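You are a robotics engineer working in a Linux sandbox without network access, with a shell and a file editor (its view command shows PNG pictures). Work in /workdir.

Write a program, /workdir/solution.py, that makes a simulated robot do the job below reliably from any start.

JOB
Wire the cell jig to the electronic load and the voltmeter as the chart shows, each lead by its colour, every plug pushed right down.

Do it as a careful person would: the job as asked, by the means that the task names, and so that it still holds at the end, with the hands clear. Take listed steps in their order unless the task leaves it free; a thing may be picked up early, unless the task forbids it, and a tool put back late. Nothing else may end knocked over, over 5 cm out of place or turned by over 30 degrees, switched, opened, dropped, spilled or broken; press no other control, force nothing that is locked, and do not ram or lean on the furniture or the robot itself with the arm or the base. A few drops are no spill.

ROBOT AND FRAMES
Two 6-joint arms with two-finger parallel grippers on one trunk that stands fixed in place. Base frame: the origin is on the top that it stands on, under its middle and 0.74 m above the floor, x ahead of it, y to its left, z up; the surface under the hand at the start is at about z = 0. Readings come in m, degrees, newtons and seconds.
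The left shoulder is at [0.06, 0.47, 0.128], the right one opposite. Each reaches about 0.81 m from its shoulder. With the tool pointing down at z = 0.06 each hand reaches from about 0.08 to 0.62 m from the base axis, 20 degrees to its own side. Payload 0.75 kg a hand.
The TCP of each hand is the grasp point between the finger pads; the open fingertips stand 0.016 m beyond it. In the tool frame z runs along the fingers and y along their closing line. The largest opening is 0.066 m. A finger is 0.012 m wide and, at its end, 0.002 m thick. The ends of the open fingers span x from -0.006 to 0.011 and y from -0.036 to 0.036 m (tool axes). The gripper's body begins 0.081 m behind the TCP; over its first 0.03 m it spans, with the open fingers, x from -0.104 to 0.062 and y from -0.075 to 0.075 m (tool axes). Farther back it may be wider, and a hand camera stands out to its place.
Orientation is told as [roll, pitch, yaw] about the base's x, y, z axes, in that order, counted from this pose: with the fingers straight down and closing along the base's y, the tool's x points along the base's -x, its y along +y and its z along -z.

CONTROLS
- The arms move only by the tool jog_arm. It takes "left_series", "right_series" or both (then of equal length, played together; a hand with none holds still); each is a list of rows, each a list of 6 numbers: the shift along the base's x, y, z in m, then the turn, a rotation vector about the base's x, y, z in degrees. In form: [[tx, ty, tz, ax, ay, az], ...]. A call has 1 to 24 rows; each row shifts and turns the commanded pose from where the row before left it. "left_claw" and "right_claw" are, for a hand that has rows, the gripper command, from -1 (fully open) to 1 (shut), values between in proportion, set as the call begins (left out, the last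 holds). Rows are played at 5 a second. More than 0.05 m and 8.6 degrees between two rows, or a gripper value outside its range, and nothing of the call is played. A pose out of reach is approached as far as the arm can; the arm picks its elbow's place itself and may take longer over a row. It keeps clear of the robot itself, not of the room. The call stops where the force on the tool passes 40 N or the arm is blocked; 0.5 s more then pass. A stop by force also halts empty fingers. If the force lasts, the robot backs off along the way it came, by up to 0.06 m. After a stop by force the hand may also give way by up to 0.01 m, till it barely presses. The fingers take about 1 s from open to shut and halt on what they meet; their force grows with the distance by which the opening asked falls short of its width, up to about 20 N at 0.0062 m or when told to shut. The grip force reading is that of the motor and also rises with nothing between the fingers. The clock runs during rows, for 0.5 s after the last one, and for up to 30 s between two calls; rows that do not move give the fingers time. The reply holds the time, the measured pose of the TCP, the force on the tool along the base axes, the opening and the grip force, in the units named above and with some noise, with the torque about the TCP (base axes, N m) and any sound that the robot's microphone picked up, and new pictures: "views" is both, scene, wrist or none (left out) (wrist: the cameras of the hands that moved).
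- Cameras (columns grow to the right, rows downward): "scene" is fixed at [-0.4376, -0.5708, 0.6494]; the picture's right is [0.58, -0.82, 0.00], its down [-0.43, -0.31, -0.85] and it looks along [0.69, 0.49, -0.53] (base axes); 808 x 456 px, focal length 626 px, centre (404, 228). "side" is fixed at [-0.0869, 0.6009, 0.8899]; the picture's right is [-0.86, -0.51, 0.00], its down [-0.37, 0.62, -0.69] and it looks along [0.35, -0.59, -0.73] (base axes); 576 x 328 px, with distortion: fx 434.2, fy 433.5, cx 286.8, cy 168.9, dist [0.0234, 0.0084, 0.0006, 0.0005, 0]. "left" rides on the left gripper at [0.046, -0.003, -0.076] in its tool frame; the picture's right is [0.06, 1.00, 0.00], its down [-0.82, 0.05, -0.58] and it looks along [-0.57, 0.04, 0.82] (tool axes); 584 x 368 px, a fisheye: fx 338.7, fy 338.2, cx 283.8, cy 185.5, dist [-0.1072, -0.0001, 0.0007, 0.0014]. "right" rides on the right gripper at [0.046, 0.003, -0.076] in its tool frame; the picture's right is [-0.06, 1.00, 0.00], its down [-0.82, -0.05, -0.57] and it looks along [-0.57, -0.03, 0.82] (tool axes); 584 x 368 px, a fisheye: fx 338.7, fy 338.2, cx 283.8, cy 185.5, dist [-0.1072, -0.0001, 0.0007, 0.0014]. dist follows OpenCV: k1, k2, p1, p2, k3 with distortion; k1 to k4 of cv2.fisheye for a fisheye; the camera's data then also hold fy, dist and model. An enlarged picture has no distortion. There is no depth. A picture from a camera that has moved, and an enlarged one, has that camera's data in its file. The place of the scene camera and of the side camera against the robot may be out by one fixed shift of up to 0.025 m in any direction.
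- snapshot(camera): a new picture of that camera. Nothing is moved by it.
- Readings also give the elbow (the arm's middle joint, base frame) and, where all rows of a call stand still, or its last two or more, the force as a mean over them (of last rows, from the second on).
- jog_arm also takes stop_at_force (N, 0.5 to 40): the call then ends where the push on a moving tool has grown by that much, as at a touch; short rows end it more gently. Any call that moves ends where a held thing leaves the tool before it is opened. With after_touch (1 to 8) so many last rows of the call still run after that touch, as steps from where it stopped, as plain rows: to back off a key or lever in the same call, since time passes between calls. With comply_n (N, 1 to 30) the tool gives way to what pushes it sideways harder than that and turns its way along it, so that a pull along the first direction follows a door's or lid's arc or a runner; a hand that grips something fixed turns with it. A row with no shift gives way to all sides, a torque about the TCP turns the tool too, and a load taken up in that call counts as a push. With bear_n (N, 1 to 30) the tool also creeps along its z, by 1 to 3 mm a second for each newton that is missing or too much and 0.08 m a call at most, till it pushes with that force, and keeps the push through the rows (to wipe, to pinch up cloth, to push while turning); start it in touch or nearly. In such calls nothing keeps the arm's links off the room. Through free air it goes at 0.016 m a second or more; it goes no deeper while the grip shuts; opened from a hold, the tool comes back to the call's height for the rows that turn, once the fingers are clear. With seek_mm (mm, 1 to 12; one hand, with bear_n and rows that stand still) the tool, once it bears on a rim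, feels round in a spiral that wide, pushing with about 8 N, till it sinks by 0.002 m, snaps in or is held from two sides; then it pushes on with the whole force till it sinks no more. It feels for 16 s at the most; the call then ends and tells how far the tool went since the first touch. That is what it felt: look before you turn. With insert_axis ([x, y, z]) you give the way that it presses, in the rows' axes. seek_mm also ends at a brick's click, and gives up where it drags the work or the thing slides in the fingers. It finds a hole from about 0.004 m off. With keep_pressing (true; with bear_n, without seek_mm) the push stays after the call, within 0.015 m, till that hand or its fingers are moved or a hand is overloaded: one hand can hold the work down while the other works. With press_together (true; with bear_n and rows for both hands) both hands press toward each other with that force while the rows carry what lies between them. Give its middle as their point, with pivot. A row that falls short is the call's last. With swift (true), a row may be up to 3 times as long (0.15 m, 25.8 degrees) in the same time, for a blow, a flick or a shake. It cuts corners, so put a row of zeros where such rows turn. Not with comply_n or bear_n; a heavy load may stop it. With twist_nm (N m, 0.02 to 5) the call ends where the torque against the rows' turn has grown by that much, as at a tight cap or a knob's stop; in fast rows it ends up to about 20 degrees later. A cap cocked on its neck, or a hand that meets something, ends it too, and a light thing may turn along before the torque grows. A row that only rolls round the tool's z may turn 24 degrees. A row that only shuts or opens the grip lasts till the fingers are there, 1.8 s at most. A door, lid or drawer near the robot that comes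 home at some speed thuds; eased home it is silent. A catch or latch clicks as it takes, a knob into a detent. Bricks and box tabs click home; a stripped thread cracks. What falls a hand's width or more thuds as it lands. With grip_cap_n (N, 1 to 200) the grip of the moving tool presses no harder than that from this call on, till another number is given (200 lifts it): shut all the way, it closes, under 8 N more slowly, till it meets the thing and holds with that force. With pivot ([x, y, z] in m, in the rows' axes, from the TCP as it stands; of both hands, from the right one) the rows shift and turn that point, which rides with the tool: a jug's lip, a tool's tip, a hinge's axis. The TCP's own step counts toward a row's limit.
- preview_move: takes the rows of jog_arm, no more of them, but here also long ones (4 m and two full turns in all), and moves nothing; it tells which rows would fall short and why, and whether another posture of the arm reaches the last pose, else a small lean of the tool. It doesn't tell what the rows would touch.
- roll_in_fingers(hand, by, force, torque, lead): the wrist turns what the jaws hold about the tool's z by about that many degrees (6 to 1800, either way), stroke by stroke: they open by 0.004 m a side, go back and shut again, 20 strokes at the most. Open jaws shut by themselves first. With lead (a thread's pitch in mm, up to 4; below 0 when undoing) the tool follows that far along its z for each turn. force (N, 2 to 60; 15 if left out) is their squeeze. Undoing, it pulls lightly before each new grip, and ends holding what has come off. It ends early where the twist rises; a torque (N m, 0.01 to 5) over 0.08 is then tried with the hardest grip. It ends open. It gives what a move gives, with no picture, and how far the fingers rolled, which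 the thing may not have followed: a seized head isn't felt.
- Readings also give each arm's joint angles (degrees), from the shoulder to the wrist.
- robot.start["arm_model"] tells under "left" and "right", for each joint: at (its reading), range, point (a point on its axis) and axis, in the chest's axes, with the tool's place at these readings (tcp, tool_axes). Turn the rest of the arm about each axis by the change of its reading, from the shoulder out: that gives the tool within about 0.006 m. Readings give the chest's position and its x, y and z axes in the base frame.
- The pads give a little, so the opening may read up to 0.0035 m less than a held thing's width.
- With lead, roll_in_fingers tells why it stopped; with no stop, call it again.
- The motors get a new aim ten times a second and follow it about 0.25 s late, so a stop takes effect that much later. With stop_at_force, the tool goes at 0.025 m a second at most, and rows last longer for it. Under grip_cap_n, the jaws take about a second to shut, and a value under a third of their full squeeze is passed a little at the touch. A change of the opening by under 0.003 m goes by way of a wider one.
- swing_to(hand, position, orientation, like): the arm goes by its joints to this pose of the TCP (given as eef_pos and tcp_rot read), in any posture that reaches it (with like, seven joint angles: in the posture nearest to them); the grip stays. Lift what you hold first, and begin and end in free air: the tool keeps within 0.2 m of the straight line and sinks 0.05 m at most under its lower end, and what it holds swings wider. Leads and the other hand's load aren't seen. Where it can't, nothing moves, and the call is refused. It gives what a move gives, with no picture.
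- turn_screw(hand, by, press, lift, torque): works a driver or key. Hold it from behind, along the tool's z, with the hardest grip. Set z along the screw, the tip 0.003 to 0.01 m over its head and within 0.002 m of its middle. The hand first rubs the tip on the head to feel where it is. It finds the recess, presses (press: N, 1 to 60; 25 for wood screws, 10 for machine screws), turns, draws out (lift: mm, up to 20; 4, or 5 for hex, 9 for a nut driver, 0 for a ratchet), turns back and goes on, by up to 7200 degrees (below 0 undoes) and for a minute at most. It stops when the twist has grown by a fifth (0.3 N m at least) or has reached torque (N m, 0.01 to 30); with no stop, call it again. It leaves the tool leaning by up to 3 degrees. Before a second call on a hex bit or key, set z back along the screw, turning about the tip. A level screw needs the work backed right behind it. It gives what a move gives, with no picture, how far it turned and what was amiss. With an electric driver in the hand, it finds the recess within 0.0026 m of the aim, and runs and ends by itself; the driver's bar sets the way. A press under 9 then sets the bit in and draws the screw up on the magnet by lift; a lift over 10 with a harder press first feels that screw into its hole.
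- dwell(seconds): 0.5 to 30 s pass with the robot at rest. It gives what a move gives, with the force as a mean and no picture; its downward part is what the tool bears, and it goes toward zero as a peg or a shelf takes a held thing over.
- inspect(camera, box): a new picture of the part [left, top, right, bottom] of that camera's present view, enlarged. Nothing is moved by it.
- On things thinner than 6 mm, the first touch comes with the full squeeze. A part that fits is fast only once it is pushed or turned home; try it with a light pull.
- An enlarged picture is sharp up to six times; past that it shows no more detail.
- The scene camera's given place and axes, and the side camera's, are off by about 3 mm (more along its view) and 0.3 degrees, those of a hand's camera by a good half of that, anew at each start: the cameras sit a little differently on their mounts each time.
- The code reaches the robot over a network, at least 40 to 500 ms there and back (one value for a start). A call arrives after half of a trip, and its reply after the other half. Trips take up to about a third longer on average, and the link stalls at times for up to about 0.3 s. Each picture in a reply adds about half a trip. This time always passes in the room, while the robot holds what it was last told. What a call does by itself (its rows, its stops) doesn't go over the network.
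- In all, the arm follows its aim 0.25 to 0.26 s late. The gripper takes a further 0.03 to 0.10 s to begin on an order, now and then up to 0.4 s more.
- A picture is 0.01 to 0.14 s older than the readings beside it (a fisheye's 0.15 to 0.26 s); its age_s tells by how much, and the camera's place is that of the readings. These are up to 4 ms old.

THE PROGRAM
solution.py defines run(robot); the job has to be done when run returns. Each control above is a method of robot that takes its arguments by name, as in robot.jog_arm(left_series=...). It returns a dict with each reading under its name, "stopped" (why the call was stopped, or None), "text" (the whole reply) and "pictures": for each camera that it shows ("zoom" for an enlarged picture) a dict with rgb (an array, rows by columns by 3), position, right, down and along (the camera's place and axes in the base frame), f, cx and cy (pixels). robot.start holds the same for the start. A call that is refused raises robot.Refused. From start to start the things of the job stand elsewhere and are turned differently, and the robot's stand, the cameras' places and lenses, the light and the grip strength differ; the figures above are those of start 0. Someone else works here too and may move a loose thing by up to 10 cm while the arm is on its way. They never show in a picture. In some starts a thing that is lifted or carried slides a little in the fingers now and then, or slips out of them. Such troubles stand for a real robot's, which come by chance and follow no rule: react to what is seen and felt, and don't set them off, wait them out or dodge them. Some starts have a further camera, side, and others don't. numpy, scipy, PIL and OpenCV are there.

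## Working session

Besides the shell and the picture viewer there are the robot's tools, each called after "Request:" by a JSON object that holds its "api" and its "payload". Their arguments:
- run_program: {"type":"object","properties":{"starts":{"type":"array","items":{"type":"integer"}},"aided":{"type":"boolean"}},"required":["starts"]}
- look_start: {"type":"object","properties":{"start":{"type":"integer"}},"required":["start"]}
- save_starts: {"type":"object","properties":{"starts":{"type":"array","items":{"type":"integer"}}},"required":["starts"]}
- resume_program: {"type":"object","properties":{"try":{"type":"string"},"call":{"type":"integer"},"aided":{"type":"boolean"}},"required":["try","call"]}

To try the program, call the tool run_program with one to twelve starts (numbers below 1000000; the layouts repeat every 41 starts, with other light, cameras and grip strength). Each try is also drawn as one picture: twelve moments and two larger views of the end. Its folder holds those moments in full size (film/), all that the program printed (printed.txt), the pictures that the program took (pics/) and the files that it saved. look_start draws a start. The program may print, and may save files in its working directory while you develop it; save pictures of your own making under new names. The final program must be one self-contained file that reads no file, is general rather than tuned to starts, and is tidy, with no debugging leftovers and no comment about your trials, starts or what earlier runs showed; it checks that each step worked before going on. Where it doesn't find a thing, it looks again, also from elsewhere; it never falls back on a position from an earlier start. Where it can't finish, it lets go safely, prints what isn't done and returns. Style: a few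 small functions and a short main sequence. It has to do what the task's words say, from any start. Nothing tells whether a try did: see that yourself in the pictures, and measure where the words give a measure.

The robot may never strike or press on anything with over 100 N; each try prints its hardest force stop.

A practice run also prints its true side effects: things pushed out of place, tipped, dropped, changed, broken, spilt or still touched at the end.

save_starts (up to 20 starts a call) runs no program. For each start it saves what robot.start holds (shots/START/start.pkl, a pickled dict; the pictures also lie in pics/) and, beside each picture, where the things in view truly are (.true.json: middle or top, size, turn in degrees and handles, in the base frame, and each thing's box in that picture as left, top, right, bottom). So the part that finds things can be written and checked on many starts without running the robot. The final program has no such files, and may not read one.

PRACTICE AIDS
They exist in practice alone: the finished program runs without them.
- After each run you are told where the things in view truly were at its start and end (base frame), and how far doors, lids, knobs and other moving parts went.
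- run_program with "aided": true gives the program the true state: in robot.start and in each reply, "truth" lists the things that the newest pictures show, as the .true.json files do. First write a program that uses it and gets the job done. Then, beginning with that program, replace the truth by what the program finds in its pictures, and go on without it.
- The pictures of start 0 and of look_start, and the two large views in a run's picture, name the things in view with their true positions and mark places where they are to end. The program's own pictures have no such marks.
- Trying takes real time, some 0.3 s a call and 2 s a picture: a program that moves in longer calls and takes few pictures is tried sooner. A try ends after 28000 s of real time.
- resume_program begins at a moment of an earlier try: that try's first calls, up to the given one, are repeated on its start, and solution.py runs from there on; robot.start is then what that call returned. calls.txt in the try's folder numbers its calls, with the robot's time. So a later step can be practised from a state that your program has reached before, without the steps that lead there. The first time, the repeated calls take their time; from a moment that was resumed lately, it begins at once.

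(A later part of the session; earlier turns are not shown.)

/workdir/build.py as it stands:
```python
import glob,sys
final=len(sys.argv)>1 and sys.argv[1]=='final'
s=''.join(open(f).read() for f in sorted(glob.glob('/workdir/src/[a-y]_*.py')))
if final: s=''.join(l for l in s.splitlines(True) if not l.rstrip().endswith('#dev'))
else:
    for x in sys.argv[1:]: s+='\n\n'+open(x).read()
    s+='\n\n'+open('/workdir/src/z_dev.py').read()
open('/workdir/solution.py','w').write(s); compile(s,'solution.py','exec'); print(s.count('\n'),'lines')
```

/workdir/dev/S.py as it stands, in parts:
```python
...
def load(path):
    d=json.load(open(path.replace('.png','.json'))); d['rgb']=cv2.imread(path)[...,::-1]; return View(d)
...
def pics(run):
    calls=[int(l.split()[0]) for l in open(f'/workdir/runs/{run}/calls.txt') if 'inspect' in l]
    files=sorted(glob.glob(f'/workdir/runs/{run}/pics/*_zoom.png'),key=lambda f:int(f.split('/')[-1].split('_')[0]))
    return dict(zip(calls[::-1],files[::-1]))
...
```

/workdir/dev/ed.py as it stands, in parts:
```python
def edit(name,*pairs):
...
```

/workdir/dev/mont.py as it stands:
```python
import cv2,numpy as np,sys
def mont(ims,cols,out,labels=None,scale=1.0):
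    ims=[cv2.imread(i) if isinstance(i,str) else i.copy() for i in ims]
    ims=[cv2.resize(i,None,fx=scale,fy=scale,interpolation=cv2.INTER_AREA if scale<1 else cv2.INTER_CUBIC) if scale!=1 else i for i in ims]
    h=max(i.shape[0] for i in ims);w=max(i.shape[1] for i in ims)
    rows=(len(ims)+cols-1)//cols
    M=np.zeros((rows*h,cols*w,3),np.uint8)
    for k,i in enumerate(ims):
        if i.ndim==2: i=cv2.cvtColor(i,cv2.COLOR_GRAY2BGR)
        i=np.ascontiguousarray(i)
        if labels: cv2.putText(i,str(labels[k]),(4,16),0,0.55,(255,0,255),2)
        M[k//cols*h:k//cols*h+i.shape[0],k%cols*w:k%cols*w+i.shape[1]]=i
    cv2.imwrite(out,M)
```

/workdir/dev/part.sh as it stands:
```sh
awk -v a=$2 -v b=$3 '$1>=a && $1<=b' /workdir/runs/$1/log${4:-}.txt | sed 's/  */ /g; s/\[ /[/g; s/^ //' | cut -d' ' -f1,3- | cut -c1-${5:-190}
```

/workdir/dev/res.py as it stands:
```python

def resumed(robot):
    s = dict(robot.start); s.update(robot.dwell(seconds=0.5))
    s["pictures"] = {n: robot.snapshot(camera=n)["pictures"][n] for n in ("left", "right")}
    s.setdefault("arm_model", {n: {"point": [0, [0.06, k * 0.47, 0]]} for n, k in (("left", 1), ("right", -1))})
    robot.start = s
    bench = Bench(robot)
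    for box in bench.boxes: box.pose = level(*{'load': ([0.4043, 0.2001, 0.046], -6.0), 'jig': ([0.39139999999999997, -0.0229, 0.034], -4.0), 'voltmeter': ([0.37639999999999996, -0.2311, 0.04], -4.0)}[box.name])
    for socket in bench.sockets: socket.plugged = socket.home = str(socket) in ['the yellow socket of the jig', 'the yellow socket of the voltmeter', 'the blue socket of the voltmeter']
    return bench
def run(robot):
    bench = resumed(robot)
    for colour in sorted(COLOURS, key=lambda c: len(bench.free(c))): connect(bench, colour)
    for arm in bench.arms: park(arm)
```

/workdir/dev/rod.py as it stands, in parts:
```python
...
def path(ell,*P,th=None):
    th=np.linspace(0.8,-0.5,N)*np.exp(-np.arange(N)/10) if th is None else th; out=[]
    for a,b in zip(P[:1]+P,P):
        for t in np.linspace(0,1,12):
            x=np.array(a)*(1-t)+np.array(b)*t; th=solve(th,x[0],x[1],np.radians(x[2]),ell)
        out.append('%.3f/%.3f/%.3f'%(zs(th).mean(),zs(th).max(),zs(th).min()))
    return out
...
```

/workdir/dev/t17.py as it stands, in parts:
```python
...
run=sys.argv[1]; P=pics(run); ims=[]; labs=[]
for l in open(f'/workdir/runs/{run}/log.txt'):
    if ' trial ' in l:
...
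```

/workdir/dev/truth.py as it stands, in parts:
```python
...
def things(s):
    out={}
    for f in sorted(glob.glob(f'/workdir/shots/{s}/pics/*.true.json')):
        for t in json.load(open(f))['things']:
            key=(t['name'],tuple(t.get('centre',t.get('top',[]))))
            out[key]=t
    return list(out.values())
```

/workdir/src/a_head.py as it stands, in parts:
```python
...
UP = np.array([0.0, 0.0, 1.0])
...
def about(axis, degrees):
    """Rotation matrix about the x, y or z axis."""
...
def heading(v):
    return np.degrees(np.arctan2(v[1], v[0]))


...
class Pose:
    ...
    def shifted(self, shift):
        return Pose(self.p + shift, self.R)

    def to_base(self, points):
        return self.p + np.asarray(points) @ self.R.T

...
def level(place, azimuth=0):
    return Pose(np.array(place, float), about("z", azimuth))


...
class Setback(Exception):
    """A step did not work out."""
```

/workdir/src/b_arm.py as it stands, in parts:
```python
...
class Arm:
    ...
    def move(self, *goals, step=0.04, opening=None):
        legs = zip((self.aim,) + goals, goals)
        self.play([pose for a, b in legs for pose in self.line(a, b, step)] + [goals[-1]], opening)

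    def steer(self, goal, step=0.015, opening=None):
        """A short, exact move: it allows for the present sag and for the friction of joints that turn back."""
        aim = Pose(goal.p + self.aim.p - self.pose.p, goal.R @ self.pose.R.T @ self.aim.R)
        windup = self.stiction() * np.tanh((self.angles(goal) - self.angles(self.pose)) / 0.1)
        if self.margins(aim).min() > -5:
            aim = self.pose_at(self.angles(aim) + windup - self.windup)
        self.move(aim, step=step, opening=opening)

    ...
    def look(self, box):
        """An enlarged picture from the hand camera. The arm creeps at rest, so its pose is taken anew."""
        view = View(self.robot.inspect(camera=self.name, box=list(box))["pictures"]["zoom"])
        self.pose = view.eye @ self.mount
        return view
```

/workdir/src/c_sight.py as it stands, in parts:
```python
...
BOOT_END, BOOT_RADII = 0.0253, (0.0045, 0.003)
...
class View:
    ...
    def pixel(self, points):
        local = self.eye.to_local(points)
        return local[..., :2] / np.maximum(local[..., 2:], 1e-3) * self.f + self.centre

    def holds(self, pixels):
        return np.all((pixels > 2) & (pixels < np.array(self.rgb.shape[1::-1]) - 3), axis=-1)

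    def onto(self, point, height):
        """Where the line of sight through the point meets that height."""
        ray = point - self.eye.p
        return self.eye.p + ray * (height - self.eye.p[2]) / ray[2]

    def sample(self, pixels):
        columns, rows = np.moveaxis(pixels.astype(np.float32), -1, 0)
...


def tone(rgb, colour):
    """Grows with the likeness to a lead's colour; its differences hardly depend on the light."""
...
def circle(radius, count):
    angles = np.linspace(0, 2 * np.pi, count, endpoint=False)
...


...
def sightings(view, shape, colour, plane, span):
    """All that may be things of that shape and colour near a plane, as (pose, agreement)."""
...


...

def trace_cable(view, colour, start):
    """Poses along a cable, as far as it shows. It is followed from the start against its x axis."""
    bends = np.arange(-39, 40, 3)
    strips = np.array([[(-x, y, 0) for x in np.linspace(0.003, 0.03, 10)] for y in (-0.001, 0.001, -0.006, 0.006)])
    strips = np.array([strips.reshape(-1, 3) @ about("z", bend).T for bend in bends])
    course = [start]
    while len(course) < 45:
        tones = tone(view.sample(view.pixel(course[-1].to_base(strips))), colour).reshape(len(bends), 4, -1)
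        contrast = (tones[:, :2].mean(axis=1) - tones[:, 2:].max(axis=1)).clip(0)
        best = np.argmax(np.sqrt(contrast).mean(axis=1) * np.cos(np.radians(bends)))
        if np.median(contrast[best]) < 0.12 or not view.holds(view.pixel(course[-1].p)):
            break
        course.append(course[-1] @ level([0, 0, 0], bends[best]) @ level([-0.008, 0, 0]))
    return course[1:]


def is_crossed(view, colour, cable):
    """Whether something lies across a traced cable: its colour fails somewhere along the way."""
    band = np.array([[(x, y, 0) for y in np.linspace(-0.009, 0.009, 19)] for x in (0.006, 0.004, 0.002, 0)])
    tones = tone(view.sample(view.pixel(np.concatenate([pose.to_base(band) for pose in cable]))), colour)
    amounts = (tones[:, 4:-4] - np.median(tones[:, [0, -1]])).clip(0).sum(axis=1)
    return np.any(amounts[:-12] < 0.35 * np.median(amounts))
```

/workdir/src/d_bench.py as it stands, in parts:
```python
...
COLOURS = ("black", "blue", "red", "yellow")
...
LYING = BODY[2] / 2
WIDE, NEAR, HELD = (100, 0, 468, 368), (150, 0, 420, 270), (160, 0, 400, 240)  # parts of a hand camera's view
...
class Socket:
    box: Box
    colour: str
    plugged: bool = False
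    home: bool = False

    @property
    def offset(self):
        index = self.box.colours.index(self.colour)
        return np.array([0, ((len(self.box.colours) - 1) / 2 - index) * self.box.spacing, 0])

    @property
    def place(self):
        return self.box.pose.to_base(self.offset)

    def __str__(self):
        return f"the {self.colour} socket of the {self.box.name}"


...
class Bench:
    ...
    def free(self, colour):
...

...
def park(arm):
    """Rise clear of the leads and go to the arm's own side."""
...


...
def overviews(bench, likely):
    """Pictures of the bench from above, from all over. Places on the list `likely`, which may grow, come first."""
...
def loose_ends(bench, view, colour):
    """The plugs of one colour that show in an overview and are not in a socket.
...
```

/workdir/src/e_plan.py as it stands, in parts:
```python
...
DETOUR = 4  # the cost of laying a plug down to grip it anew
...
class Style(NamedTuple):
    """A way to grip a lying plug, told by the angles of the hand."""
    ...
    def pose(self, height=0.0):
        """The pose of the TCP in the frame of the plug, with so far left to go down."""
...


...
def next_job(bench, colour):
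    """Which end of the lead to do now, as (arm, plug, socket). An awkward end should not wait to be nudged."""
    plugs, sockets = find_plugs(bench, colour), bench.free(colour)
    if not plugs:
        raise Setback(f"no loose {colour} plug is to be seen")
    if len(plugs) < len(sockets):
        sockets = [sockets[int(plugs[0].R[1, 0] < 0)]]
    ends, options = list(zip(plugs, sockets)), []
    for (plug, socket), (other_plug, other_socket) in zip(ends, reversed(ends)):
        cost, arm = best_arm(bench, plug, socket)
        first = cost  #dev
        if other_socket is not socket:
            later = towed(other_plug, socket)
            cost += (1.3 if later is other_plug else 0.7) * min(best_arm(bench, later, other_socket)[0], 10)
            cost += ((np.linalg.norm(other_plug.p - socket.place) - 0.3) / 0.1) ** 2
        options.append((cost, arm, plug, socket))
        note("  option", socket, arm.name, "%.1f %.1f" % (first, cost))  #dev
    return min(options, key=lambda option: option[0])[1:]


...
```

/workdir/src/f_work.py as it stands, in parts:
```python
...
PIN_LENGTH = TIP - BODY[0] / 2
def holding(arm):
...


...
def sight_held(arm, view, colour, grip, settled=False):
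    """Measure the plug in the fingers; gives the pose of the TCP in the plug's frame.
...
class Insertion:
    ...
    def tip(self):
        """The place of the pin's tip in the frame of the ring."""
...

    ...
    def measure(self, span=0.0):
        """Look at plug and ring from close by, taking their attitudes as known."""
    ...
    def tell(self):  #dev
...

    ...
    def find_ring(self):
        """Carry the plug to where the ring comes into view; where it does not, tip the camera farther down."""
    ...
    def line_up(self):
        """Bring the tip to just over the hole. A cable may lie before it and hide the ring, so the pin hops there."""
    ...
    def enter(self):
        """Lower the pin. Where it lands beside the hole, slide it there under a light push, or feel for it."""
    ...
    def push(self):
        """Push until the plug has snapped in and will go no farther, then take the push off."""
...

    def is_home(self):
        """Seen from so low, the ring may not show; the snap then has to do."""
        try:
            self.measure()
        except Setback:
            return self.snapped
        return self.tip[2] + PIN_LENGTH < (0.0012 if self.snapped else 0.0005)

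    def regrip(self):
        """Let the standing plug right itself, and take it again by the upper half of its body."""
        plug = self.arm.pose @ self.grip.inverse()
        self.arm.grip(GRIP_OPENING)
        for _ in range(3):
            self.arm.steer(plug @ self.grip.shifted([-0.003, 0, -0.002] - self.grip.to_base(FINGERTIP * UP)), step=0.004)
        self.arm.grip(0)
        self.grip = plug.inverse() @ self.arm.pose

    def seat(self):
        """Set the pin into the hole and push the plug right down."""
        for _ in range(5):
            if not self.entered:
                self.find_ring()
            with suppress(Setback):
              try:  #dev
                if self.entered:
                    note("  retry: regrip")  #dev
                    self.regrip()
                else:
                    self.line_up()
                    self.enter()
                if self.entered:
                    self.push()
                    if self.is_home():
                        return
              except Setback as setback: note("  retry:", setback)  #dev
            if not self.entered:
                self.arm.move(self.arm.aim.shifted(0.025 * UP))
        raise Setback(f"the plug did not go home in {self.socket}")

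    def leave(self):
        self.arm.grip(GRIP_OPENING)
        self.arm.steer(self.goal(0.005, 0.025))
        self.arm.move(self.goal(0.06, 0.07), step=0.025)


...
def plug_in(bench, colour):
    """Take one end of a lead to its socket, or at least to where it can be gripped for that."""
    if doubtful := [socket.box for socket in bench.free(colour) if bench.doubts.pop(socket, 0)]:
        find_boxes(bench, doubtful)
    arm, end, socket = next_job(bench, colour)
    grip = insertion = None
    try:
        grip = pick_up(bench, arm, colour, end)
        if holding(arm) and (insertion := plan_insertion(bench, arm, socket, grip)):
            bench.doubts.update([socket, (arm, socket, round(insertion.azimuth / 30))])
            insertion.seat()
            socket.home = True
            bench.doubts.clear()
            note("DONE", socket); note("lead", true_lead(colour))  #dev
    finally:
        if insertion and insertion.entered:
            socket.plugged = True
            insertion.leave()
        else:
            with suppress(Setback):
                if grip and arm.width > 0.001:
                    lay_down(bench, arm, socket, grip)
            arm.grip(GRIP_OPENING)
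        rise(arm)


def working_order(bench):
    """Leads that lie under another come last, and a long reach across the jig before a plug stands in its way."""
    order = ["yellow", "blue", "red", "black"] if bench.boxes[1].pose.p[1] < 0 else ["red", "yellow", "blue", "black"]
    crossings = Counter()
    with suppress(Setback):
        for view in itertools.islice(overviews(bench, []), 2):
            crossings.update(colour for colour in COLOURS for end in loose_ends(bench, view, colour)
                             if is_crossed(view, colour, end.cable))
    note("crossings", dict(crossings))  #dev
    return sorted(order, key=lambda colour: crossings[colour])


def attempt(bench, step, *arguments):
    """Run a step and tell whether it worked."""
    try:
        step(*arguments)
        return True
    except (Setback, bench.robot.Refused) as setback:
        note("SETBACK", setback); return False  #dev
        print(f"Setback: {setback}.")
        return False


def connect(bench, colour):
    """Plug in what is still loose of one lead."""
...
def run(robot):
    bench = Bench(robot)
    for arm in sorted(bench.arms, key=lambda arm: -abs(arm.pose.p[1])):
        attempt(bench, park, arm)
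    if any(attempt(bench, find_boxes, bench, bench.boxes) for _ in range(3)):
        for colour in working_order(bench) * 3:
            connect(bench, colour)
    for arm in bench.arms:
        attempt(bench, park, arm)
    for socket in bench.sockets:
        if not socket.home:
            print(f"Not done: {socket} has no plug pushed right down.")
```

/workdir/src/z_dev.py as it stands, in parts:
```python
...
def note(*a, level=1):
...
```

View /workdir/dev/v/a.png

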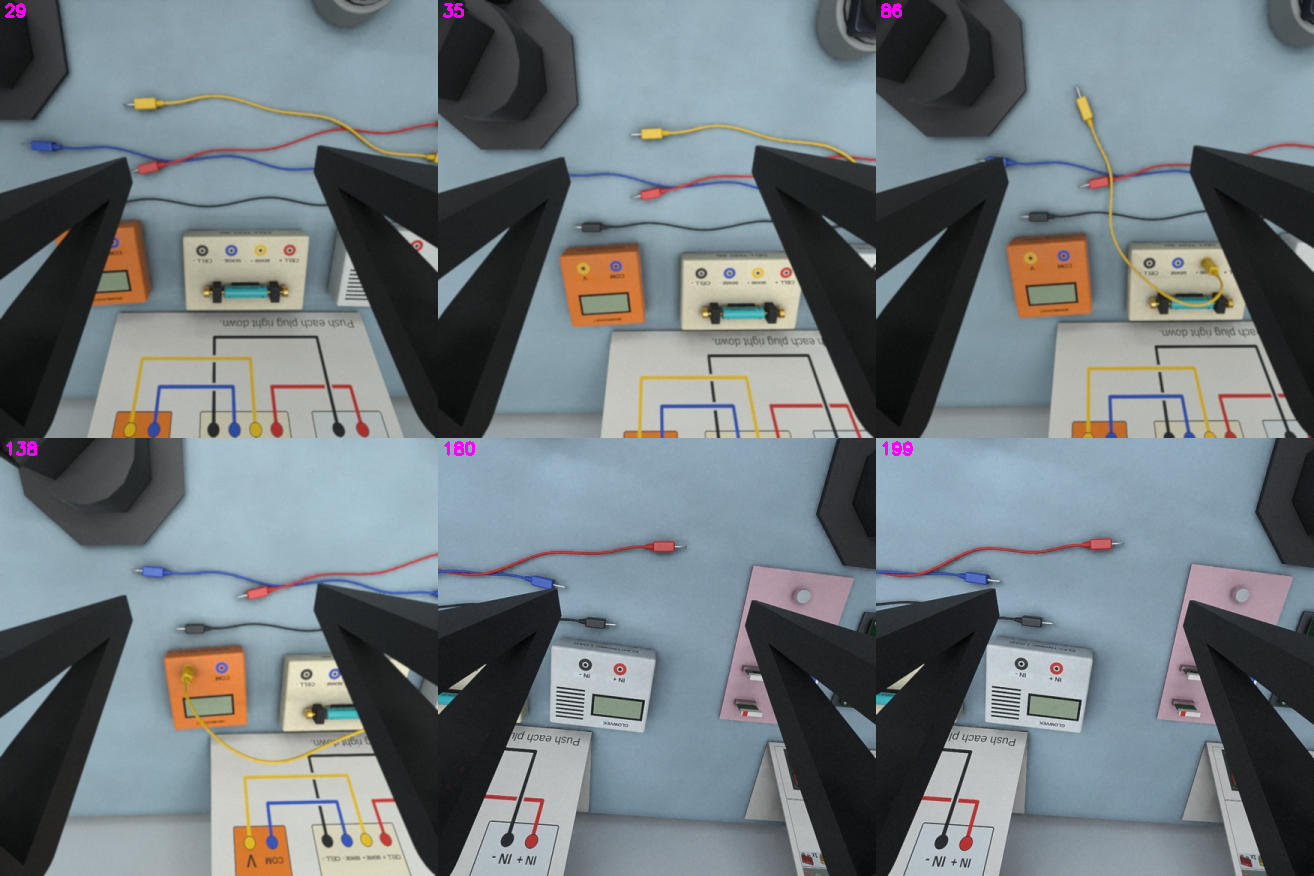

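```bash
cd /workdir/dev && cat > t20.py <<'E'
from S import *
import re,os,collections
D=collections.defaultdict(list)
for d in sorted(glob.glob('/workdir/runs/0*_start*')):
    if os.path.exists(d+'/log.txt'):
        for l in open(d+'/log.txt'):
            if 'crossings' in l: D[int(d.split('start')[1])%41].append(os.path.basename(d)[:3]+l.split('crossings')[1].strip().replace("'",""))
for s in range(40):
    T={}
    for f in glob.glob(f'/workdir/shots/{s}/pics/*.true.json'):
        for t in json.load(open(f))['things']:
            if 'banana' in t['name']: T.setdefault(t['name'].split()[0],set()).add(tuple(t['centre'][:2]))
    T={c:np.array(sorted(v,key=lambda p:p[1])) for c,v in T.items() if len(v)==2}; out=[]
    for a,b in itertools.combinations([c for c in COLOURS if c in T],2):
        ys=[max(T[a][0,1],T[b][0,1]),min(T[a][1,1],T[b][1,1])]
        g=np.interp(ys,T[a][:,1],T[a][:,0])-np.interp(ys,T[b][:,1],T[b][:,0])
        if g.min()<0.02: out.append(f'{a}/{b} {g.min()*1000:.0f}')
    print(s,len(T),out,' '.join(D[s]))
E
python t20.py
```

```text
0 4 ['black/red 19', 'blue/red -8'] 021{blue: 2} 024{blue: 3, red: 1} 025{blue: 3, red: 1} 025{blue: 2, red: 1} 029{blue: 3, red: 1}
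1 4 ['black/blue -12'] 025{} 029{}
2 4 [] 025{} 029{}
3 4 ['red/yellow 16'] 025{} 029{}
4 4 ['red/yellow -24'] 024{yellow: 1} 029{yellow: 1}
5 4 ['black/blue -63', 'black/red 20'] 021{blue: 1} 022{blue: 1} 024{blue: 1} 029{blue: 1}
6 4 ['black/blue -59', 'black/red -14'] 024{black: 1} 029{black: 1}
7 4 ['black/blue 11', 'red/yellow 16'] 025{} 029{}
8 4 [] 025{}
9 4 [] 025{} 029{}
10 4 [] 021{} 025{}
11 4 ['red/yellow -60'] 024{yellow: 1} 029{yellow: 2}
12 4 [] 021{}
13 4 [] 021{}
14 4 [] 
15 4 [] 024{} 025{} 025{} 029{}
16 4 ['blue/red 19'] 021{}
17 4 [] 021{}
18 4 [] 021{}
19 4 ['black/blue 16'] 021{}
20 4 [] 021{}
21 4 [] 021{}
22 4 ['red/yellow 3'] 021{}
23 4 [] 
24 4 ['red/yellow -8'] 022{red: 1}
25 4 ['blue/red -6', 'red/yellow -5'] 022{red: 1, yellow: 2}
26 4 ['black/red -2', 'blue/red -54'] 024{red: 1}
27 4 ['blue/red 15'] 
28 4 ['black/red 19', 'blue/red -61'] 022{}
29 4 ['black/blue 19'] 022{}
30 4 ['blue/red -49'] 022{blue: 2}
31 4 [] 
32 4 ['red/yellow -71'] 022{red: 2} 024{red: 2}
33 4 ['blue/red 19', 'red/yellow 17'] 022{blue: 1}
34 4 ['red/yellow -67'] 022{}
35 4 ['red/yellow 18'] 022{}
36 4 [] 022{} 024{}
37 4 ['black/blue 13', 'blue/red 9'] 022{} 024{blue: 1}
38 4 ['blue/red -20', 'red/yellow -51'] 024{red: 2} 025{red: 2} 029{red: 2}
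39 4 ['black/red 17', 'blue/red -36'] 024{}
```

```bash
cd /workdir/dev && cat > t21.py <<'E'
from S import *
from mont import mont
import sys
def two(run):
    P=pics(run); n=[int(l.split()[0]) for l in open(f'/workdir/runs/{run}/log.txt') if 'crossings' in l][0]
    return [P[k] for k in sorted(k for k in P if k<=n)[-2:]]
if __name__=='__main__':
  ims=[];labs=[]
  for run in sys.argv[1:]:
    for f in two(run):
        v=load(f); im=cv2.imread(f)
        for c in COLOURS:
            for plug,a in sightings(v,PlugShape,c,level([0.22,v.eye.p[1],LYING]),0.3):
                if a>0.46:
                    plug=level(v.onto(plug.p,LYING),heading(plug.R[:,0]))
                    for p in trace_cable(v,c,plug@level([-BOOT_END,0,0])): cv2.circle(im,tuple((v.pixel(p.p)+[0,-6]).astype(int).tolist()),1,(0,255,0),-1)
        ims.append(im[60:330]); labs.append(run)
  mont(ims,2,'v/a.png',labs,1)
E
python t21.py 029_start2051 022_start28 022_start34 029_start1063 024_start1064
```

```text
(no output)
```

View /workdir/dev/v/a.png

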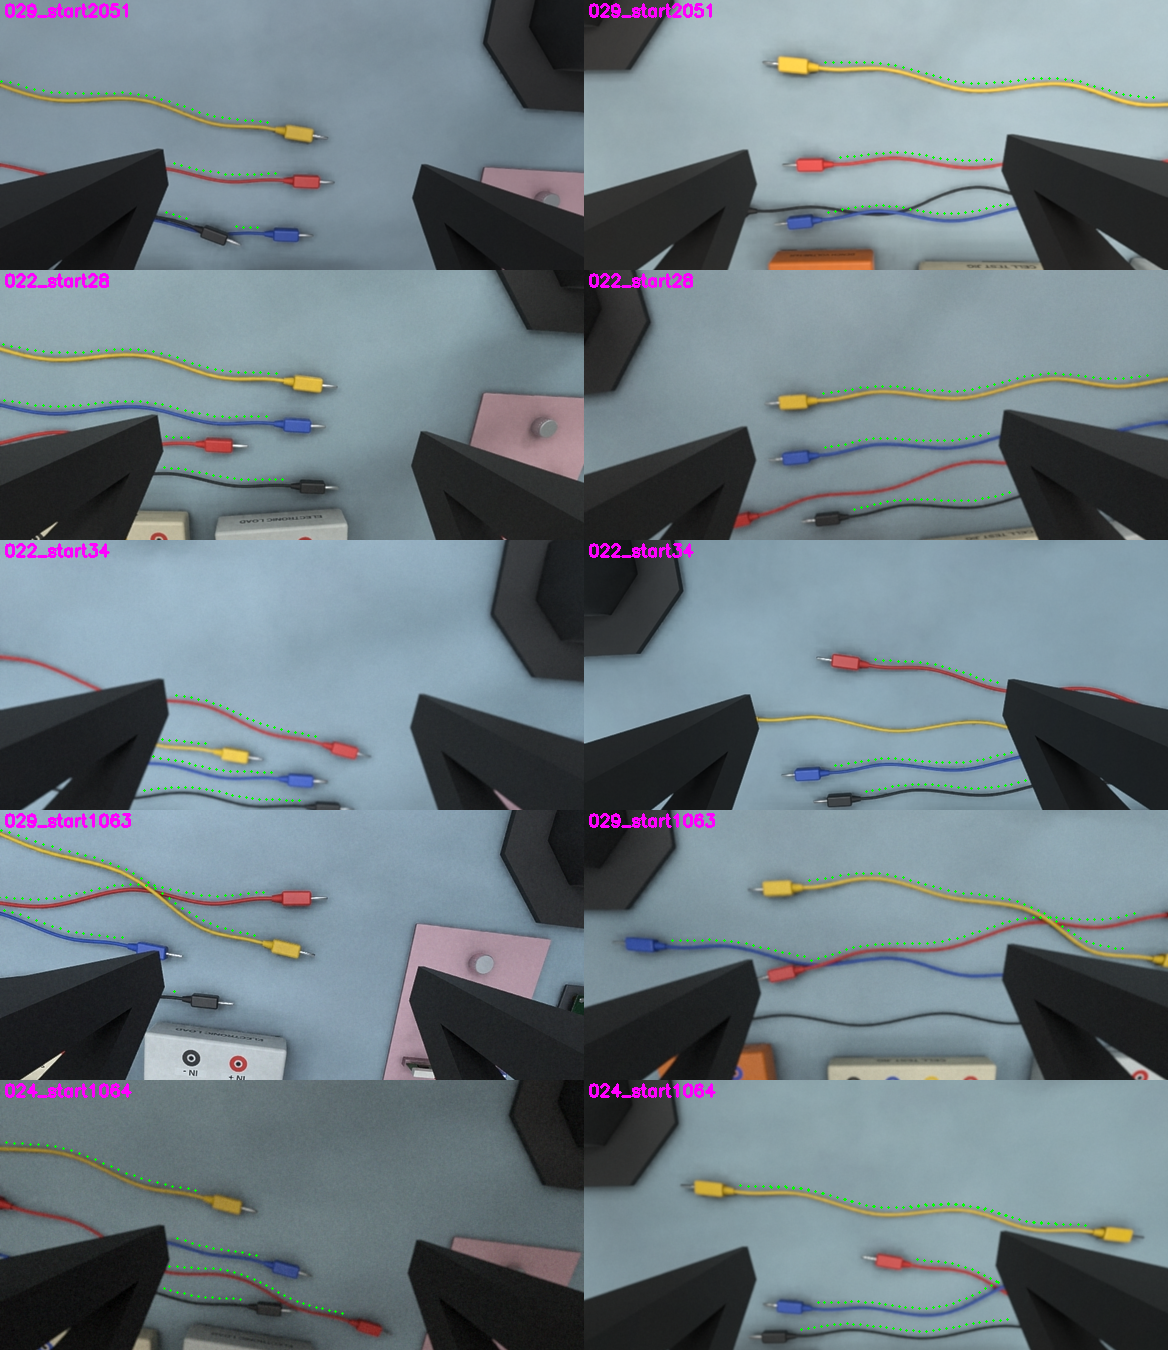

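```bash
cd /workdir && cat dev/ed.py && sh dev/part.sh 022_start32 0 999 "" 150 | grep -B6 -A8 "retry: regrip" | head -50;  sh dev/part.sh 022_start37 0 999 "" 150 | grep -B4 -A3 "retry: regrip" | head -30
```

```text
def edit(name,*pairs):
    import glob
    p=glob.glob(f'/workdir/src/{name}_*.py')[0]; s=open(p).read()
    for pr in pairs:
        if len(pr)==2:
            assert s.count(pr[0])==1,(s.count(pr[0]),pr[0]); s=s.replace(*pr)
        else:
            assert s.count(pr[0])==1,(s.count(pr[0]),pr[0]); a=s.index(pr[0]); b=s.index(pr[1],a+1) if pr[1] else len(s); s=s[:a]+pr[2]+s[b:]
    open(p,'w').write(s)
388 ins q0.89 tip [0.9 -1.8 -0.3] tilt [0.3 -0.5] held q0.39 tip[0.3 -0.8 -3.1] ypr[-0 0.2 -0.0] F [-0.3 -1.5 14.3] TRUE [0.292, 0.299, 0.074] tilt 3
390 ins q0.91 tip [-1.9 1.0 -1.2] tilt [-0.6 -0.3] held q0.42 tip[0.3 -0.8 -3.1] ypr[-1 0.2 -0.0] F [2.7 -2.2 -5.6] TRUE [0.289, 0.302, 0.073] tilt 3
392 ins q0.89 tip [-1.3 0.1 -4.2] tilt [-0.1 0.3] held q0.43 tip[0.4 -0.8 -3.1] ypr[-1 0.2 -0.0] F [-1.7 -0.6 4.5] TRUE [0.29, 0.3, 0.07] tilt 3
396 mv l 3 [275.7 304.5 66.7] trail [1.4 -9.4 11.1] F [-1.1 -1. 12.6] w 13.0 q [-73 -5 151 72 57 -138] !! None snap []
397 pushed [-3.8 1.9 21.9] True
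399 ins q0.62 tip [0.1 0.2 -15.8] tilt [0.5 0.7] held q0.32 tip[0.4 -0.8 -3.1] ypr[-1 0.2 -0.0] F [3.3 7. -7.5] TRUE [0.289, 0.3, 0.059] tilt 2
399 retry: regrip
407 pushed [-15. 13.6 25.8] True
409 ins q0.63 tip [-0.6 0.1 -15.5] tilt [-1.5 1. ] held q0.35 tip[-1.9 -0.8 -2.3] ypr[-1 2.7 -0.2] F [4.6 7.6 -7.9] TRUE [0.289, 0.3, 0.059] tilt 1
409 retry: regrip
418 pushed [-13.6 10.6 27.3] True
420 ins q0.62 tip [-0.3 0.2 -15.9] tilt [-2. 1.5] held q0.34 tip[-0.2 -0.8 -2.6] ypr[-1 3.1 -0.3] F [2.4 6.5 -1.3] TRUE [0.289, 0.299, 0.059] tilt 2
420 DONE the red socket of the load
430 plugs red 1 [100.6 -24.8 7.0] -123 q0.82
430 option the red socket of the jig left 0.4 0.4
430 pick left cost 0.1 (126, 0, 0) [100.6 -24.8 7.0]
432 retry: cable [143.0 44.6 7.0] (85, 180, 0) 9
438 touched [1.6 -4.3 15.3]
313 ins q0.87 tip [-1.3 -0.1 -5.2] tilt [-0.2 0.2] held q0.44 tip[1.1 0.5 -2.8] ypr[-0 7.8 -0.0] F [-2.5 3.9 5.7] TRUE [0.28, 0.28, 0.069] tilt 3
317 mv l 3 [279.9 268.4 74.2] trail [-2.1 3.7 9.0] F [-6.3 5.6 14.1] w 12.8 q [-80 6 145 77 69 -148] !! None snap []
318 pushed [-7. 1.5 22.2] True
320 ins q0.60 tip [0.8 0.1 -15.8] tilt [-0.1 -0.1] held q0.33 tip[1.2 0.5 -2.8] ypr[-0 7.8 -0.0] F [6.3 -11.1 -16.7] TRUE [0.28, 0.282, 0.059] tilt 0
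320 retry: regrip
328 pushed [-15. 8.6 27.2] True
330 ins q0.65 tip [0.7 0.0 -15.7] tilt [0.3 -0.2] held q0.36 tip[-2.4 0.5 -1.6] ypr[-0 7.6 -0.0] F [7. -11. -15.9] TRUE [0.279, 0.284, 0.06] tilt 1
330 retry: regrip
338 pushed [-14. 8.7 26.4] True
340 ins q0.67 tip [0.7 0.1 -15.4] tilt [0.7 -0.3] held q0.32 tip[-3.8 0.5 -2.2] ypr[-0 7.6 0.1] F [5.4 -10.6 -14.8] TRUE [0.278, 0.286, 0.06] tilt 1
340 retry: regrip
350 pushed [-12.8 8.2 30.5] True
352 ins q0.65 tip [0.2 0.0 -15.2] tilt [-2. -0.1] held q0.45 tip[1.2 0.5 -1.8] ypr[-0 10.5 0.2] F [5. -8.4 -6.5] TRUE [0.277, 0.288, 0.06] tilt 1
352 retry: regrip
361 pushed [-13.2 9.9 27.1] True
363 ins q0.68 tip [0.4 -0.0 -15.0] tilt [-2. -0.4] held q0.40 tip[-1.0 0.5 -1.9] ypr[-0 10.4 0.2] F [6.2 -10.6 -9.8] TRUE [0.276, 0.29, 0.06] tilt 1
367 SETBACK the plug did not go home in the red socket of the load
```

```bash
cd /workdir && python - <<'E'
import sys; sys.path.insert(0,'dev')
from ed import edit
edit('f',
('    def is_home(self):','    def regrip(self):','''    def is_home(self):
        """Seen from so low, the ring may not show; its last place and the snap then have to do."""
        try:
            self.measure()
        except Setback:
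            return self.snapped and self.tip[2] + PIN_LENGTH < 0.0009
        return self.tip[2] + PIN_LENGTH < 0.0005

'''),
('    def seat(self):','    def leave(self):','''    def pull_out(self):
        self.arm.steer(self.arm.pose.shifted(0.035 * self.ring.R[:, 2]), step=0.003)
        self.grip = sight_held(self.arm, self.arm.look(HELD), self.socket.colour, self.grip)
        self.snapped = False
        note("  retry: pulled out"); self.tell()  #dev

    def set_in(self):
        """Get the pin into the hole."""
        for _ in range(4):
            self.find_ring()
            with suppress(Setback):
                self.line_up()
                self.enter()
            if self.entered:
                return
            self.arm.move(self.arm.aim.shifted(0.025 * UP))
        raise Setback(f"the pin did not get into {self.socket}")

    def seat(self):
        """Push the plug right down. If it will not go, a cable may be caught under it, so it comes out again."""
        for again in (False, True, True):
            with suppress(Setback):
                if again:
                    note("  retry: regrip")  #dev
                    self.regrip()
                self.push()
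                if self.is_home():
                    return
        self.socket.jams += 1
        if self.socket.jams <= 3:
            self.pull_out()
        raise Setback(f"the plug did not go home in {self.socket}")

'''),
('            insertion.seat()\n','            insertion.set_in()\n            insertion.seat()\n'),
('def working_order(bench):','def attempt(','''def count_crossings(bench, colours):
    """How often each lead is seen to pass under something, in a view from either side."""
    crossings, x = Counter(), bench.boxes[1].pose.p[0] - 0.1
    with suppress(Setback):
        for view in itertools.islice(overviews(bench, [(x, 0.12), (x, -0.16)]), 2):
            crossings.update(colour for colour in colours for end in loose_ends(bench, view, colour)
                             if is_crossed(view, colour, end.cable))
    note("crossings", dict(crossings))  #dev
    return crossings


def working_order(bench):
    """The leads in turn: a long reach across the jig before a plug stands in its way, but none from under another."""
    waiting = ["black", "blue"] + (["yellow", "red"] if bench.boxes[1].pose.p[1] < 0 else ["red", "yellow"])
    crossings = Counter(waiting)
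    while waiting:
        if crossings[waiting[0]] and len(waiting) > 1:
            crossings = count_crossings(bench, waiting)
        colour = min(waiting, key=lambda each: crossings[each])
        waiting.remove(colour)
        yield colour


'''),
('working_order(bench) * 3','itertools.chain(working_order(bench), 2 * COLOURS)'))
edit('d',('    home: bool = False\n','    home: bool = False\n    jams: int = 0\n'))
edit('e',('''            cost += ((np.linalg.norm(other_plug.p - socket.place) - 0.3) / 0.1) ** 2
''','''            cost += ((np.linalg.norm(other_plug.p - socket.place) - 0.3) / 0.1) ** 2
            if (colour, other_socket.box.name) == ("blue", "jig"):
                cost += 3 * DETOUR  # the slack of this short span would come to lie on the jig, round the socket
'''))
edit('c',('def trace_cable(','def is_crossed(','''def trace_cable(view, colour, start):
    """Poses along a cable, as far as it shows but for short gaps. It is followed from the start against its x axis."""
    bends = np.arange(-39, 40, 3)
    strips = np.array([[(-x, y, 0) for x in np.linspace(0.003, 0.03, 10)] for y in (-0.001, 0.001, -0.006, 0.006)])
    strips = np.array([strips.reshape(-1, 3) @ about("z", bend).T for bend in bends])
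    course, seen = [start], 1
    while len(course) < min(45, seen + 5) and view.holds(view.pixel(course[-1].p)):
        tones = tone(view.sample(view.pixel(course[-1].to_base(strips))), colour).reshape(len(bends), 4, -1)
        contrast = (tones[:, :2].mean(axis=1) - tones[:, 2:].max(axis=1)).clip(0)
        best = np.argmax((np.sqrt(contrast).mean(axis=1) + 0.01) * np.cos(np.radians(bends)))
        shown = np.sum(contrast[best] > 0.12)
        course.append(course[-1] @ level([0, 0, 0], bends[best] * (shown > 1)) @ level([-0.008, 0, 0]))
        if shown > 5:
            seen = len(course)
    return course[1:seen]


'''))
E
cat >> src/z_dev.py <<'E'
class suppress(suppress):
    def __exit__(s, t, e, tb):
        if t: note("  retry: suppressed", e)
        return super().__exit__(t, e, tb)
E
cd dev && cat > t22.py <<'E'
from t21 import *
import os,pickle
C=pickle.load(open('c22.pkl','rb')) if os.path.exists('c22.pkl') else {}
for d in sorted(glob.glob('/workdir/runs/02[12459]_start*'),key=lambda d:int(d.split('start')[1])%41):
    run=os.path.basename(d); out=Counter()
    old=[l for l in open(d+'/log.txt') if 'crossings' in l][0].split('crossings')[1].strip()
    for f in two(run):
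        v=load(f)
        if f not in C: C[f]=[(c,p.p,p.R,a) for c in COLOURS for p,a in sightings(v,PlugShape,c,level([0.22,v.eye.p[1],LYING]),0.3) if a>0.46]
        for c,p,R,a in C[f]:
            plug=level(v.onto(p,LYING),heading(R[:,0])); cab=trace_cable(v,c,plug@level([-BOOT_END,0,0]))
            if len(cab)>=4 and plug.p[0]<0.34 and is_crossed(v,c,cab): out[c]+=1
    if out or old!='{}': print(int(d.split('start')[1])%41,run,old,dict(out))
pickle.dump(C,open('c22.pkl','wb'))
E
time python t22.py
```

```text
0 024_start1025 {'blue': 3, 'red': 1} {'blue': 3, 'red': 1}
0 021_start41 {'blue': 2} {'blue': 2, 'red': 1}
0 029_start1025 {'blue': 3, 'red': 1} {'blue': 3, 'red': 1}
0 025_start2050 {'blue': 2, 'red': 1} {'blue': 2, 'red': 1}
0 025_start1025 {'blue': 3, 'red': 1} {'blue': 3, 'red': 1}
1 029_start2051 {} {'blue': 1}
1 025_start2051 {} {'blue': 1}
2 029_start2052 {} {'blue': 1}
2 025_start2052 {} {'blue': 1}
4 029_start2054 {'yellow': 1} {'yellow': 1}
4 024_start1029 {'yellow': 1} {'yellow': 1}
5 022_start5 {'blue': 1} {'blue': 1}
5 021_start5 {'blue': 1} {'blue': 1}
5 029_start2055 {'blue': 1} {'blue': 1}
5 024_start1030 {'blue': 1} {'blue': 1}
6 029_start2056 {'black': 1} {'black': 1}
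6 024_start1031 {'black': 1} {'black': 1, 'red': 1}
11 029_start2061 {'yellow': 2} {'yellow': 2}
11 024_start1036 {'yellow': 1} {'red': 1, 'yellow': 1}
12 021_start12 {} {'black': 1}
22 021_start22 {} {'red': 2}
24 022_start24 {'red': 1} {'red': 1}
25 022_start25 {'red': 1, 'yellow': 2} {'red': 1, 'yellow': 2}
26 024_start1051 {'red': 1} {}
29 022_start29 {} {'blue': 1}
30 022_start30 {'blue': 2} {'blue': 2}
32 022_start32 {'red': 2} {'red': 2}
32 024_start1057 {'red': 2} {'red': 2}
33 022_start33 {'blue': 1} {'blue': 1}
35 022_start35 {} {'blue': 1}
37 024_start1062 {'blue': 1} {'blue': 1}
38 029_start1063 {'red': 2} {'red': 2, 'blue': 1}
38 024_start1063 {'red': 2} {'red': 2, 'blue': 1}
38 025_start1063 {'red': 2} {'red': 2, 'blue': 1}
real	3m45.095s
user	3m32.508s
sys	0m4.251s
```

```bash
cd /workdir/dev && sed -i "s/mont(ims,2,'v\/a.png',labs,1)/mont(ims,4,'v\/a.png',labs,0.62)/" t21.py && python t21.py 029_start2052 024_start1031 024_start1036 021_start12 021_start22 024_start1051 022_start29 022_start35
```

```text
(no output)
```

View /workdir/dev/v/a.png

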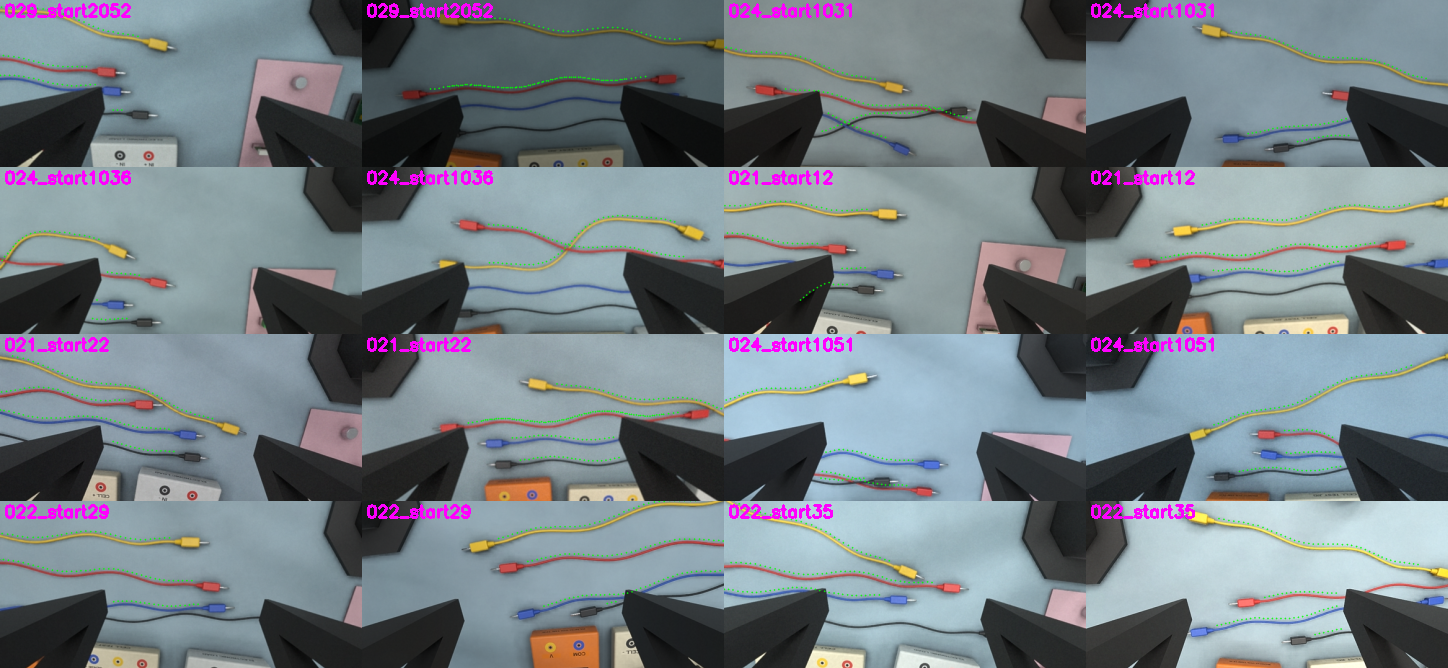

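```bash
cd /workdir/dev && cat > x8.py <<'E'
COLOUR = "blue"
def run(robot):
    global next_job, pick_up
    bench = resumed(robot); arm = next(a for a in bench.arms if holding(a)); keep = next_job, pick_up
    next_job = lambda *a: (arm, None, bench.free(COLOUR)[0]); pick_up = lambda *a: Style().pose()
    attempt(bench, plug_in, bench, COLOUR)
    next_job, pick_up = keep
    connect(bench, COLOUR)
    for arm in bench.arms: park(arm)
E
cd .. && python build.py dev/res.py dev/x8.py
```

```text
1336 lines
```

Request:
{"api": "resume_program", "payload": {"try": "029_start2051", "call": 179, "aided": true}}

```text
start 2051: the program ran to its end; ended at 371 s after 91 calls; force stops 0; side effects: none; picture: runs/031_start2051/film.png
truly, at the start (base frame, m): red test lead middle [0.257, -0.024, 0.003]; red banana plug middle [0.254, 0.2, 0.007], turned -97.0 degrees; red banana plug middle [0.26, -0.247, 0.007], turned -98.0 degrees; black test lead middle [0.306, -0.119, 0.003]; black banana plug middle [0.322, 0.099, 0.011], turned -133.0 degrees; black banana plug middle [0.314, -0.34, 0.007], turned 161.0 degrees; yellow test lead middle [0.181, -0.034, 0.003]; yellow banana plug middle [0.203, 0.188, 0.007], turned -103.0 degrees; yellow banana plug middle [0.159, -0.257, 0.007], turned -104.0 degrees; blue test lead middle [0.318, -0.042, 0.004]; blue banana plug middle [0.317, 0.181, 0.007], turned -89.0 degrees; blue banana plug middle [0.327, -0.264, 0.007], turned 115.0 degrees; electronic load middle [0.44, 0.2, 0.023], turned -95.0 degrees; cell test jig middle [0.442, -0.025, 0.029], turned -90.0 degrees; bench voltmeter middle [0.428, -0.233, 0.02], turned -88.0 degrees; wiring chart middle [0.631, -0.007, 0.133], turned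 -90.0 degrees
truly, at the end (base frame, m): red test lead middle [0.257, -0.024, 0.003]; red banana plug middle [0.254, 0.2, 0.007], turned -97.0 degrees; red banana plug middle [0.26, -0.247, 0.007], turned -96.0 degrees; black test lead middle [0.346, -0.119, 0.007]; black banana plug middle [0.353, 0.101, 0.007], turned 14.0 degrees; black banana plug middle [0.313, -0.339, 0.007], turned -168.0 degrees; yellow test lead middle [0.417, -0.141, 0.143]; yellow banana plug middle [0.398, 0.001, 0.046], turned 179.0 degrees; yellow banana plug middle [0.387, -0.26, 0.052], turned 0.0 degrees; blue test lead middle [0.383, -0.095, 0.053]; blue banana plug middle [0.396, -0.043, 0.049], turned -172.0 degrees; blue banana plug middle [0.385, -0.21, 0.052], turned 1.0 degrees; green terminal plug middle [0.325, 0.433, 0.019], turned -90.0 degrees; silver knob middle [0.26, 0.473, 0.014], turned 90.0 degrees; cell sensing card middle [0.383, 0.433, 0.026], turned -90.0 degrees; yellow blade fuse middle [0.325, 0.513, 0.018], turned -90.0 degrees
```

```bash
cd /workdir && sh dev/part.sh 031_start2051 0 999 "" 170 | grep -vE "lying|option|pick " | head -90
```

```text
4 held q0.54 tip[0.2 0.7 -5.6] ypr[1 2.9 0.0]
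4 insert the blue socket of the jig cost 0.4 az 5 easiest 0.3
6 ins q0.83 tip [-82.0 9.9 58.3] tilt [-6.4 0. ] held q0.43 tip[-1.1 0.7 -5.9] ypr[-0 9.8 0.0] F [-1. 4.4 2.6] TRUE [0.323, -0.046, 0.119] tilt 5
8 ins q0.81 tip [-77.7 -2.8 32.9] tilt [-1.4 -1. ] held q0.44 tip[-1.2 0.7 -5.8] ypr[-0 10.8 0.0] F [0.5 -3.4 4. ] TRUE [0.325, -0.058, 0.094] tilt 2
10 ins q0.82 tip [-53.2 0.8 12.8] tilt [0.1 0.2] held q0.47 tip[-1.1 0.7 -5.7] ypr[-0 11.1 0.0] F [0.2 -3.4 3.2] TRUE [0.348, -0.052, 0.074] tilt 3
14 ins q0.78 tip [0.6 -1.9 12.0] tilt [0. -0.5] held q0.49 tip[-1.1 0.7 -5.7] ypr[-0 11.1 0.0] F [1.3 -3.7 4.1] TRUE [0.401, -0.049, 0.074] tilt 3
16 ins q0.90 tip [0.6 -0.9 4.7] tilt [0.1 0.1] held q0.34 tip[-1.2 0.7 -5.7] ypr[-0 11.1 0.0] F [-0.7 3.1 2.9] TRUE [0.401, -0.047, 0.064] tilt 3
18 ins q0.86 tip [0.6 -0.3 -0.2] tilt [0.3 -0.4] held q0.31 tip[-1.1 0.7 -5.7] ypr[-0 11.1 0.0] F [-0.4 -2.2 6.2] TRUE [0.401, -0.047, 0.062] tilt 3
20 ins q0.87 tip [0.7 -0.4 -0.2] tilt [0.3 -0.1] held q0.32 tip[-1.1 0.7 -5.7] ypr[-0 11.0 0.0] F [-3.4 11.7 5.3] TRUE [0.401, -0.047, 0.062] tilt 3
22 ins q0.87 tip [0.6 -0.5 -0.2] tilt [0.3 -0.2] held q0.32 tip[-1.1 0.7 -5.7] ypr[-0 11.0 0.0] F [-1.2 0.3 4.6] TRUE [0.401, -0.047, 0.062] tilt 3
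24 ins q0.87 tip [0.6 -0.5 -0.3] tilt [0.3 -0.1] held q0.32 tip[-1.1 0.7 -5.7] ypr[-0 11.0 0.0] F [0.2 -5.1 4.4] TRUE [0.401, -0.047, 0.062] tilt 3
26 ins q0.88 tip [0.5 -0.4 -0.3] tilt [0.2 -0.1] held q0.33 tip[-1.1 0.7 -5.7] ypr[-0 11.0 0.0] F [-1.3 4.8 6.9] TRUE [0.4, -0.047, 0.062] tilt 3
28 ins q0.85 tip [-1.7 0.0 -3.5] tilt [-0.7 -0.1] held q0.23 tip[-1.1 0.7 -5.7] ypr[-0 11.0 0.0] F [3.1 -12.7 0.3] TRUE [0.399, -0.047, 0.059] tilt 2
30 ins q0.84 tip [-1.6 -0.0 -6.3] tilt [-0.1 -0.1] held q0.22 tip[-1.1 0.7 -5.7] ypr[-0 11.0 0.0] F [-2.7 10.8 7. ] TRUE [0.399, -0.047, 0.056] tilt 3
38 mv l 3 [384.6 -53.8 57.4] trail [2.4 -8.0 37.3] F [-3.1 1.2 18.3] w 12.9 q [-75 55 57 71 72 -107] !! None snap []
41 pushed [-1. -5.3 21.3] True
43 ins q0.50 tip [-1.5 0.0 -15.3] tilt [-2.5 0.6] held q0.25 tip[-1.0 0.7 -5.7] ypr[-0 11.0 0.0] F [0. 12.2 3. ] TRUE [0.4, -0.047, 0.047] tilt 1
43 retry: regrip
63 pushed [-9.1 15.4 30.5] True
65 ins q0.49 tip [0.3 0.2 -15.6] tilt [-0.5 2.6] held q0.35 tip[3.8 0.7 -0.5] ypr[0 6.9 0.5] F [1.3 2.4 3.7] TRUE [0.4, -0.048, 0.047] tilt 3
65 retry: regrip
82 pushed [-9.2 19.6 27.2] True
84 ins q0.49 tip [-1.3 0.4 -16.4] tilt [-2.5 2.7] held q0.25 tip[-4.5 0.8 -3.0] ypr[-0 7.0 0.6] F [-3. 14.8 4.1] TRUE [0.401, -0.048, 0.046] tilt 3
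86 retry: pulled out
86 ins q0.49 tip [-5.7 5.2 -13.9] tilt [-3.2 3.6] held q0.30 tip[-4.4 0.7 -3.2] ypr[-2 6.1 0.6] F [2.6 -4.1 -6. ] TRUE [0.397, -0.044, 0.048] tilt 4
90 SETBACK the plug did not go home in the blue socket of the jig
91 END wall 378 cpu 6
```

```bash
cd /workdir && python - <<'E'
import sys; sys.path.insert(0,'dev')
from ed import edit
edit('f',
('    def pull_out(self):','        self.snapped = False\n        note','''    def pull_out(self):
        arm, start, up = self.arm, self.arm.pose, self.ring.R[:, 2]
        for _ in range(12):
            way = (arm.pose.p - start.p) @ up
            if way > PIN_LENGTH + 0.005 or arm.force[2] < -25:
                break
            arm.steer(start.shifted((way + 0.008) * up), step=0.004)
        self.grip = sight_held(arm, arm.look(HELD), self.socket.colour, self.grip)
'''))
E
python build.py dev/res.py dev/x8.py
```

```text
1341 lines
```

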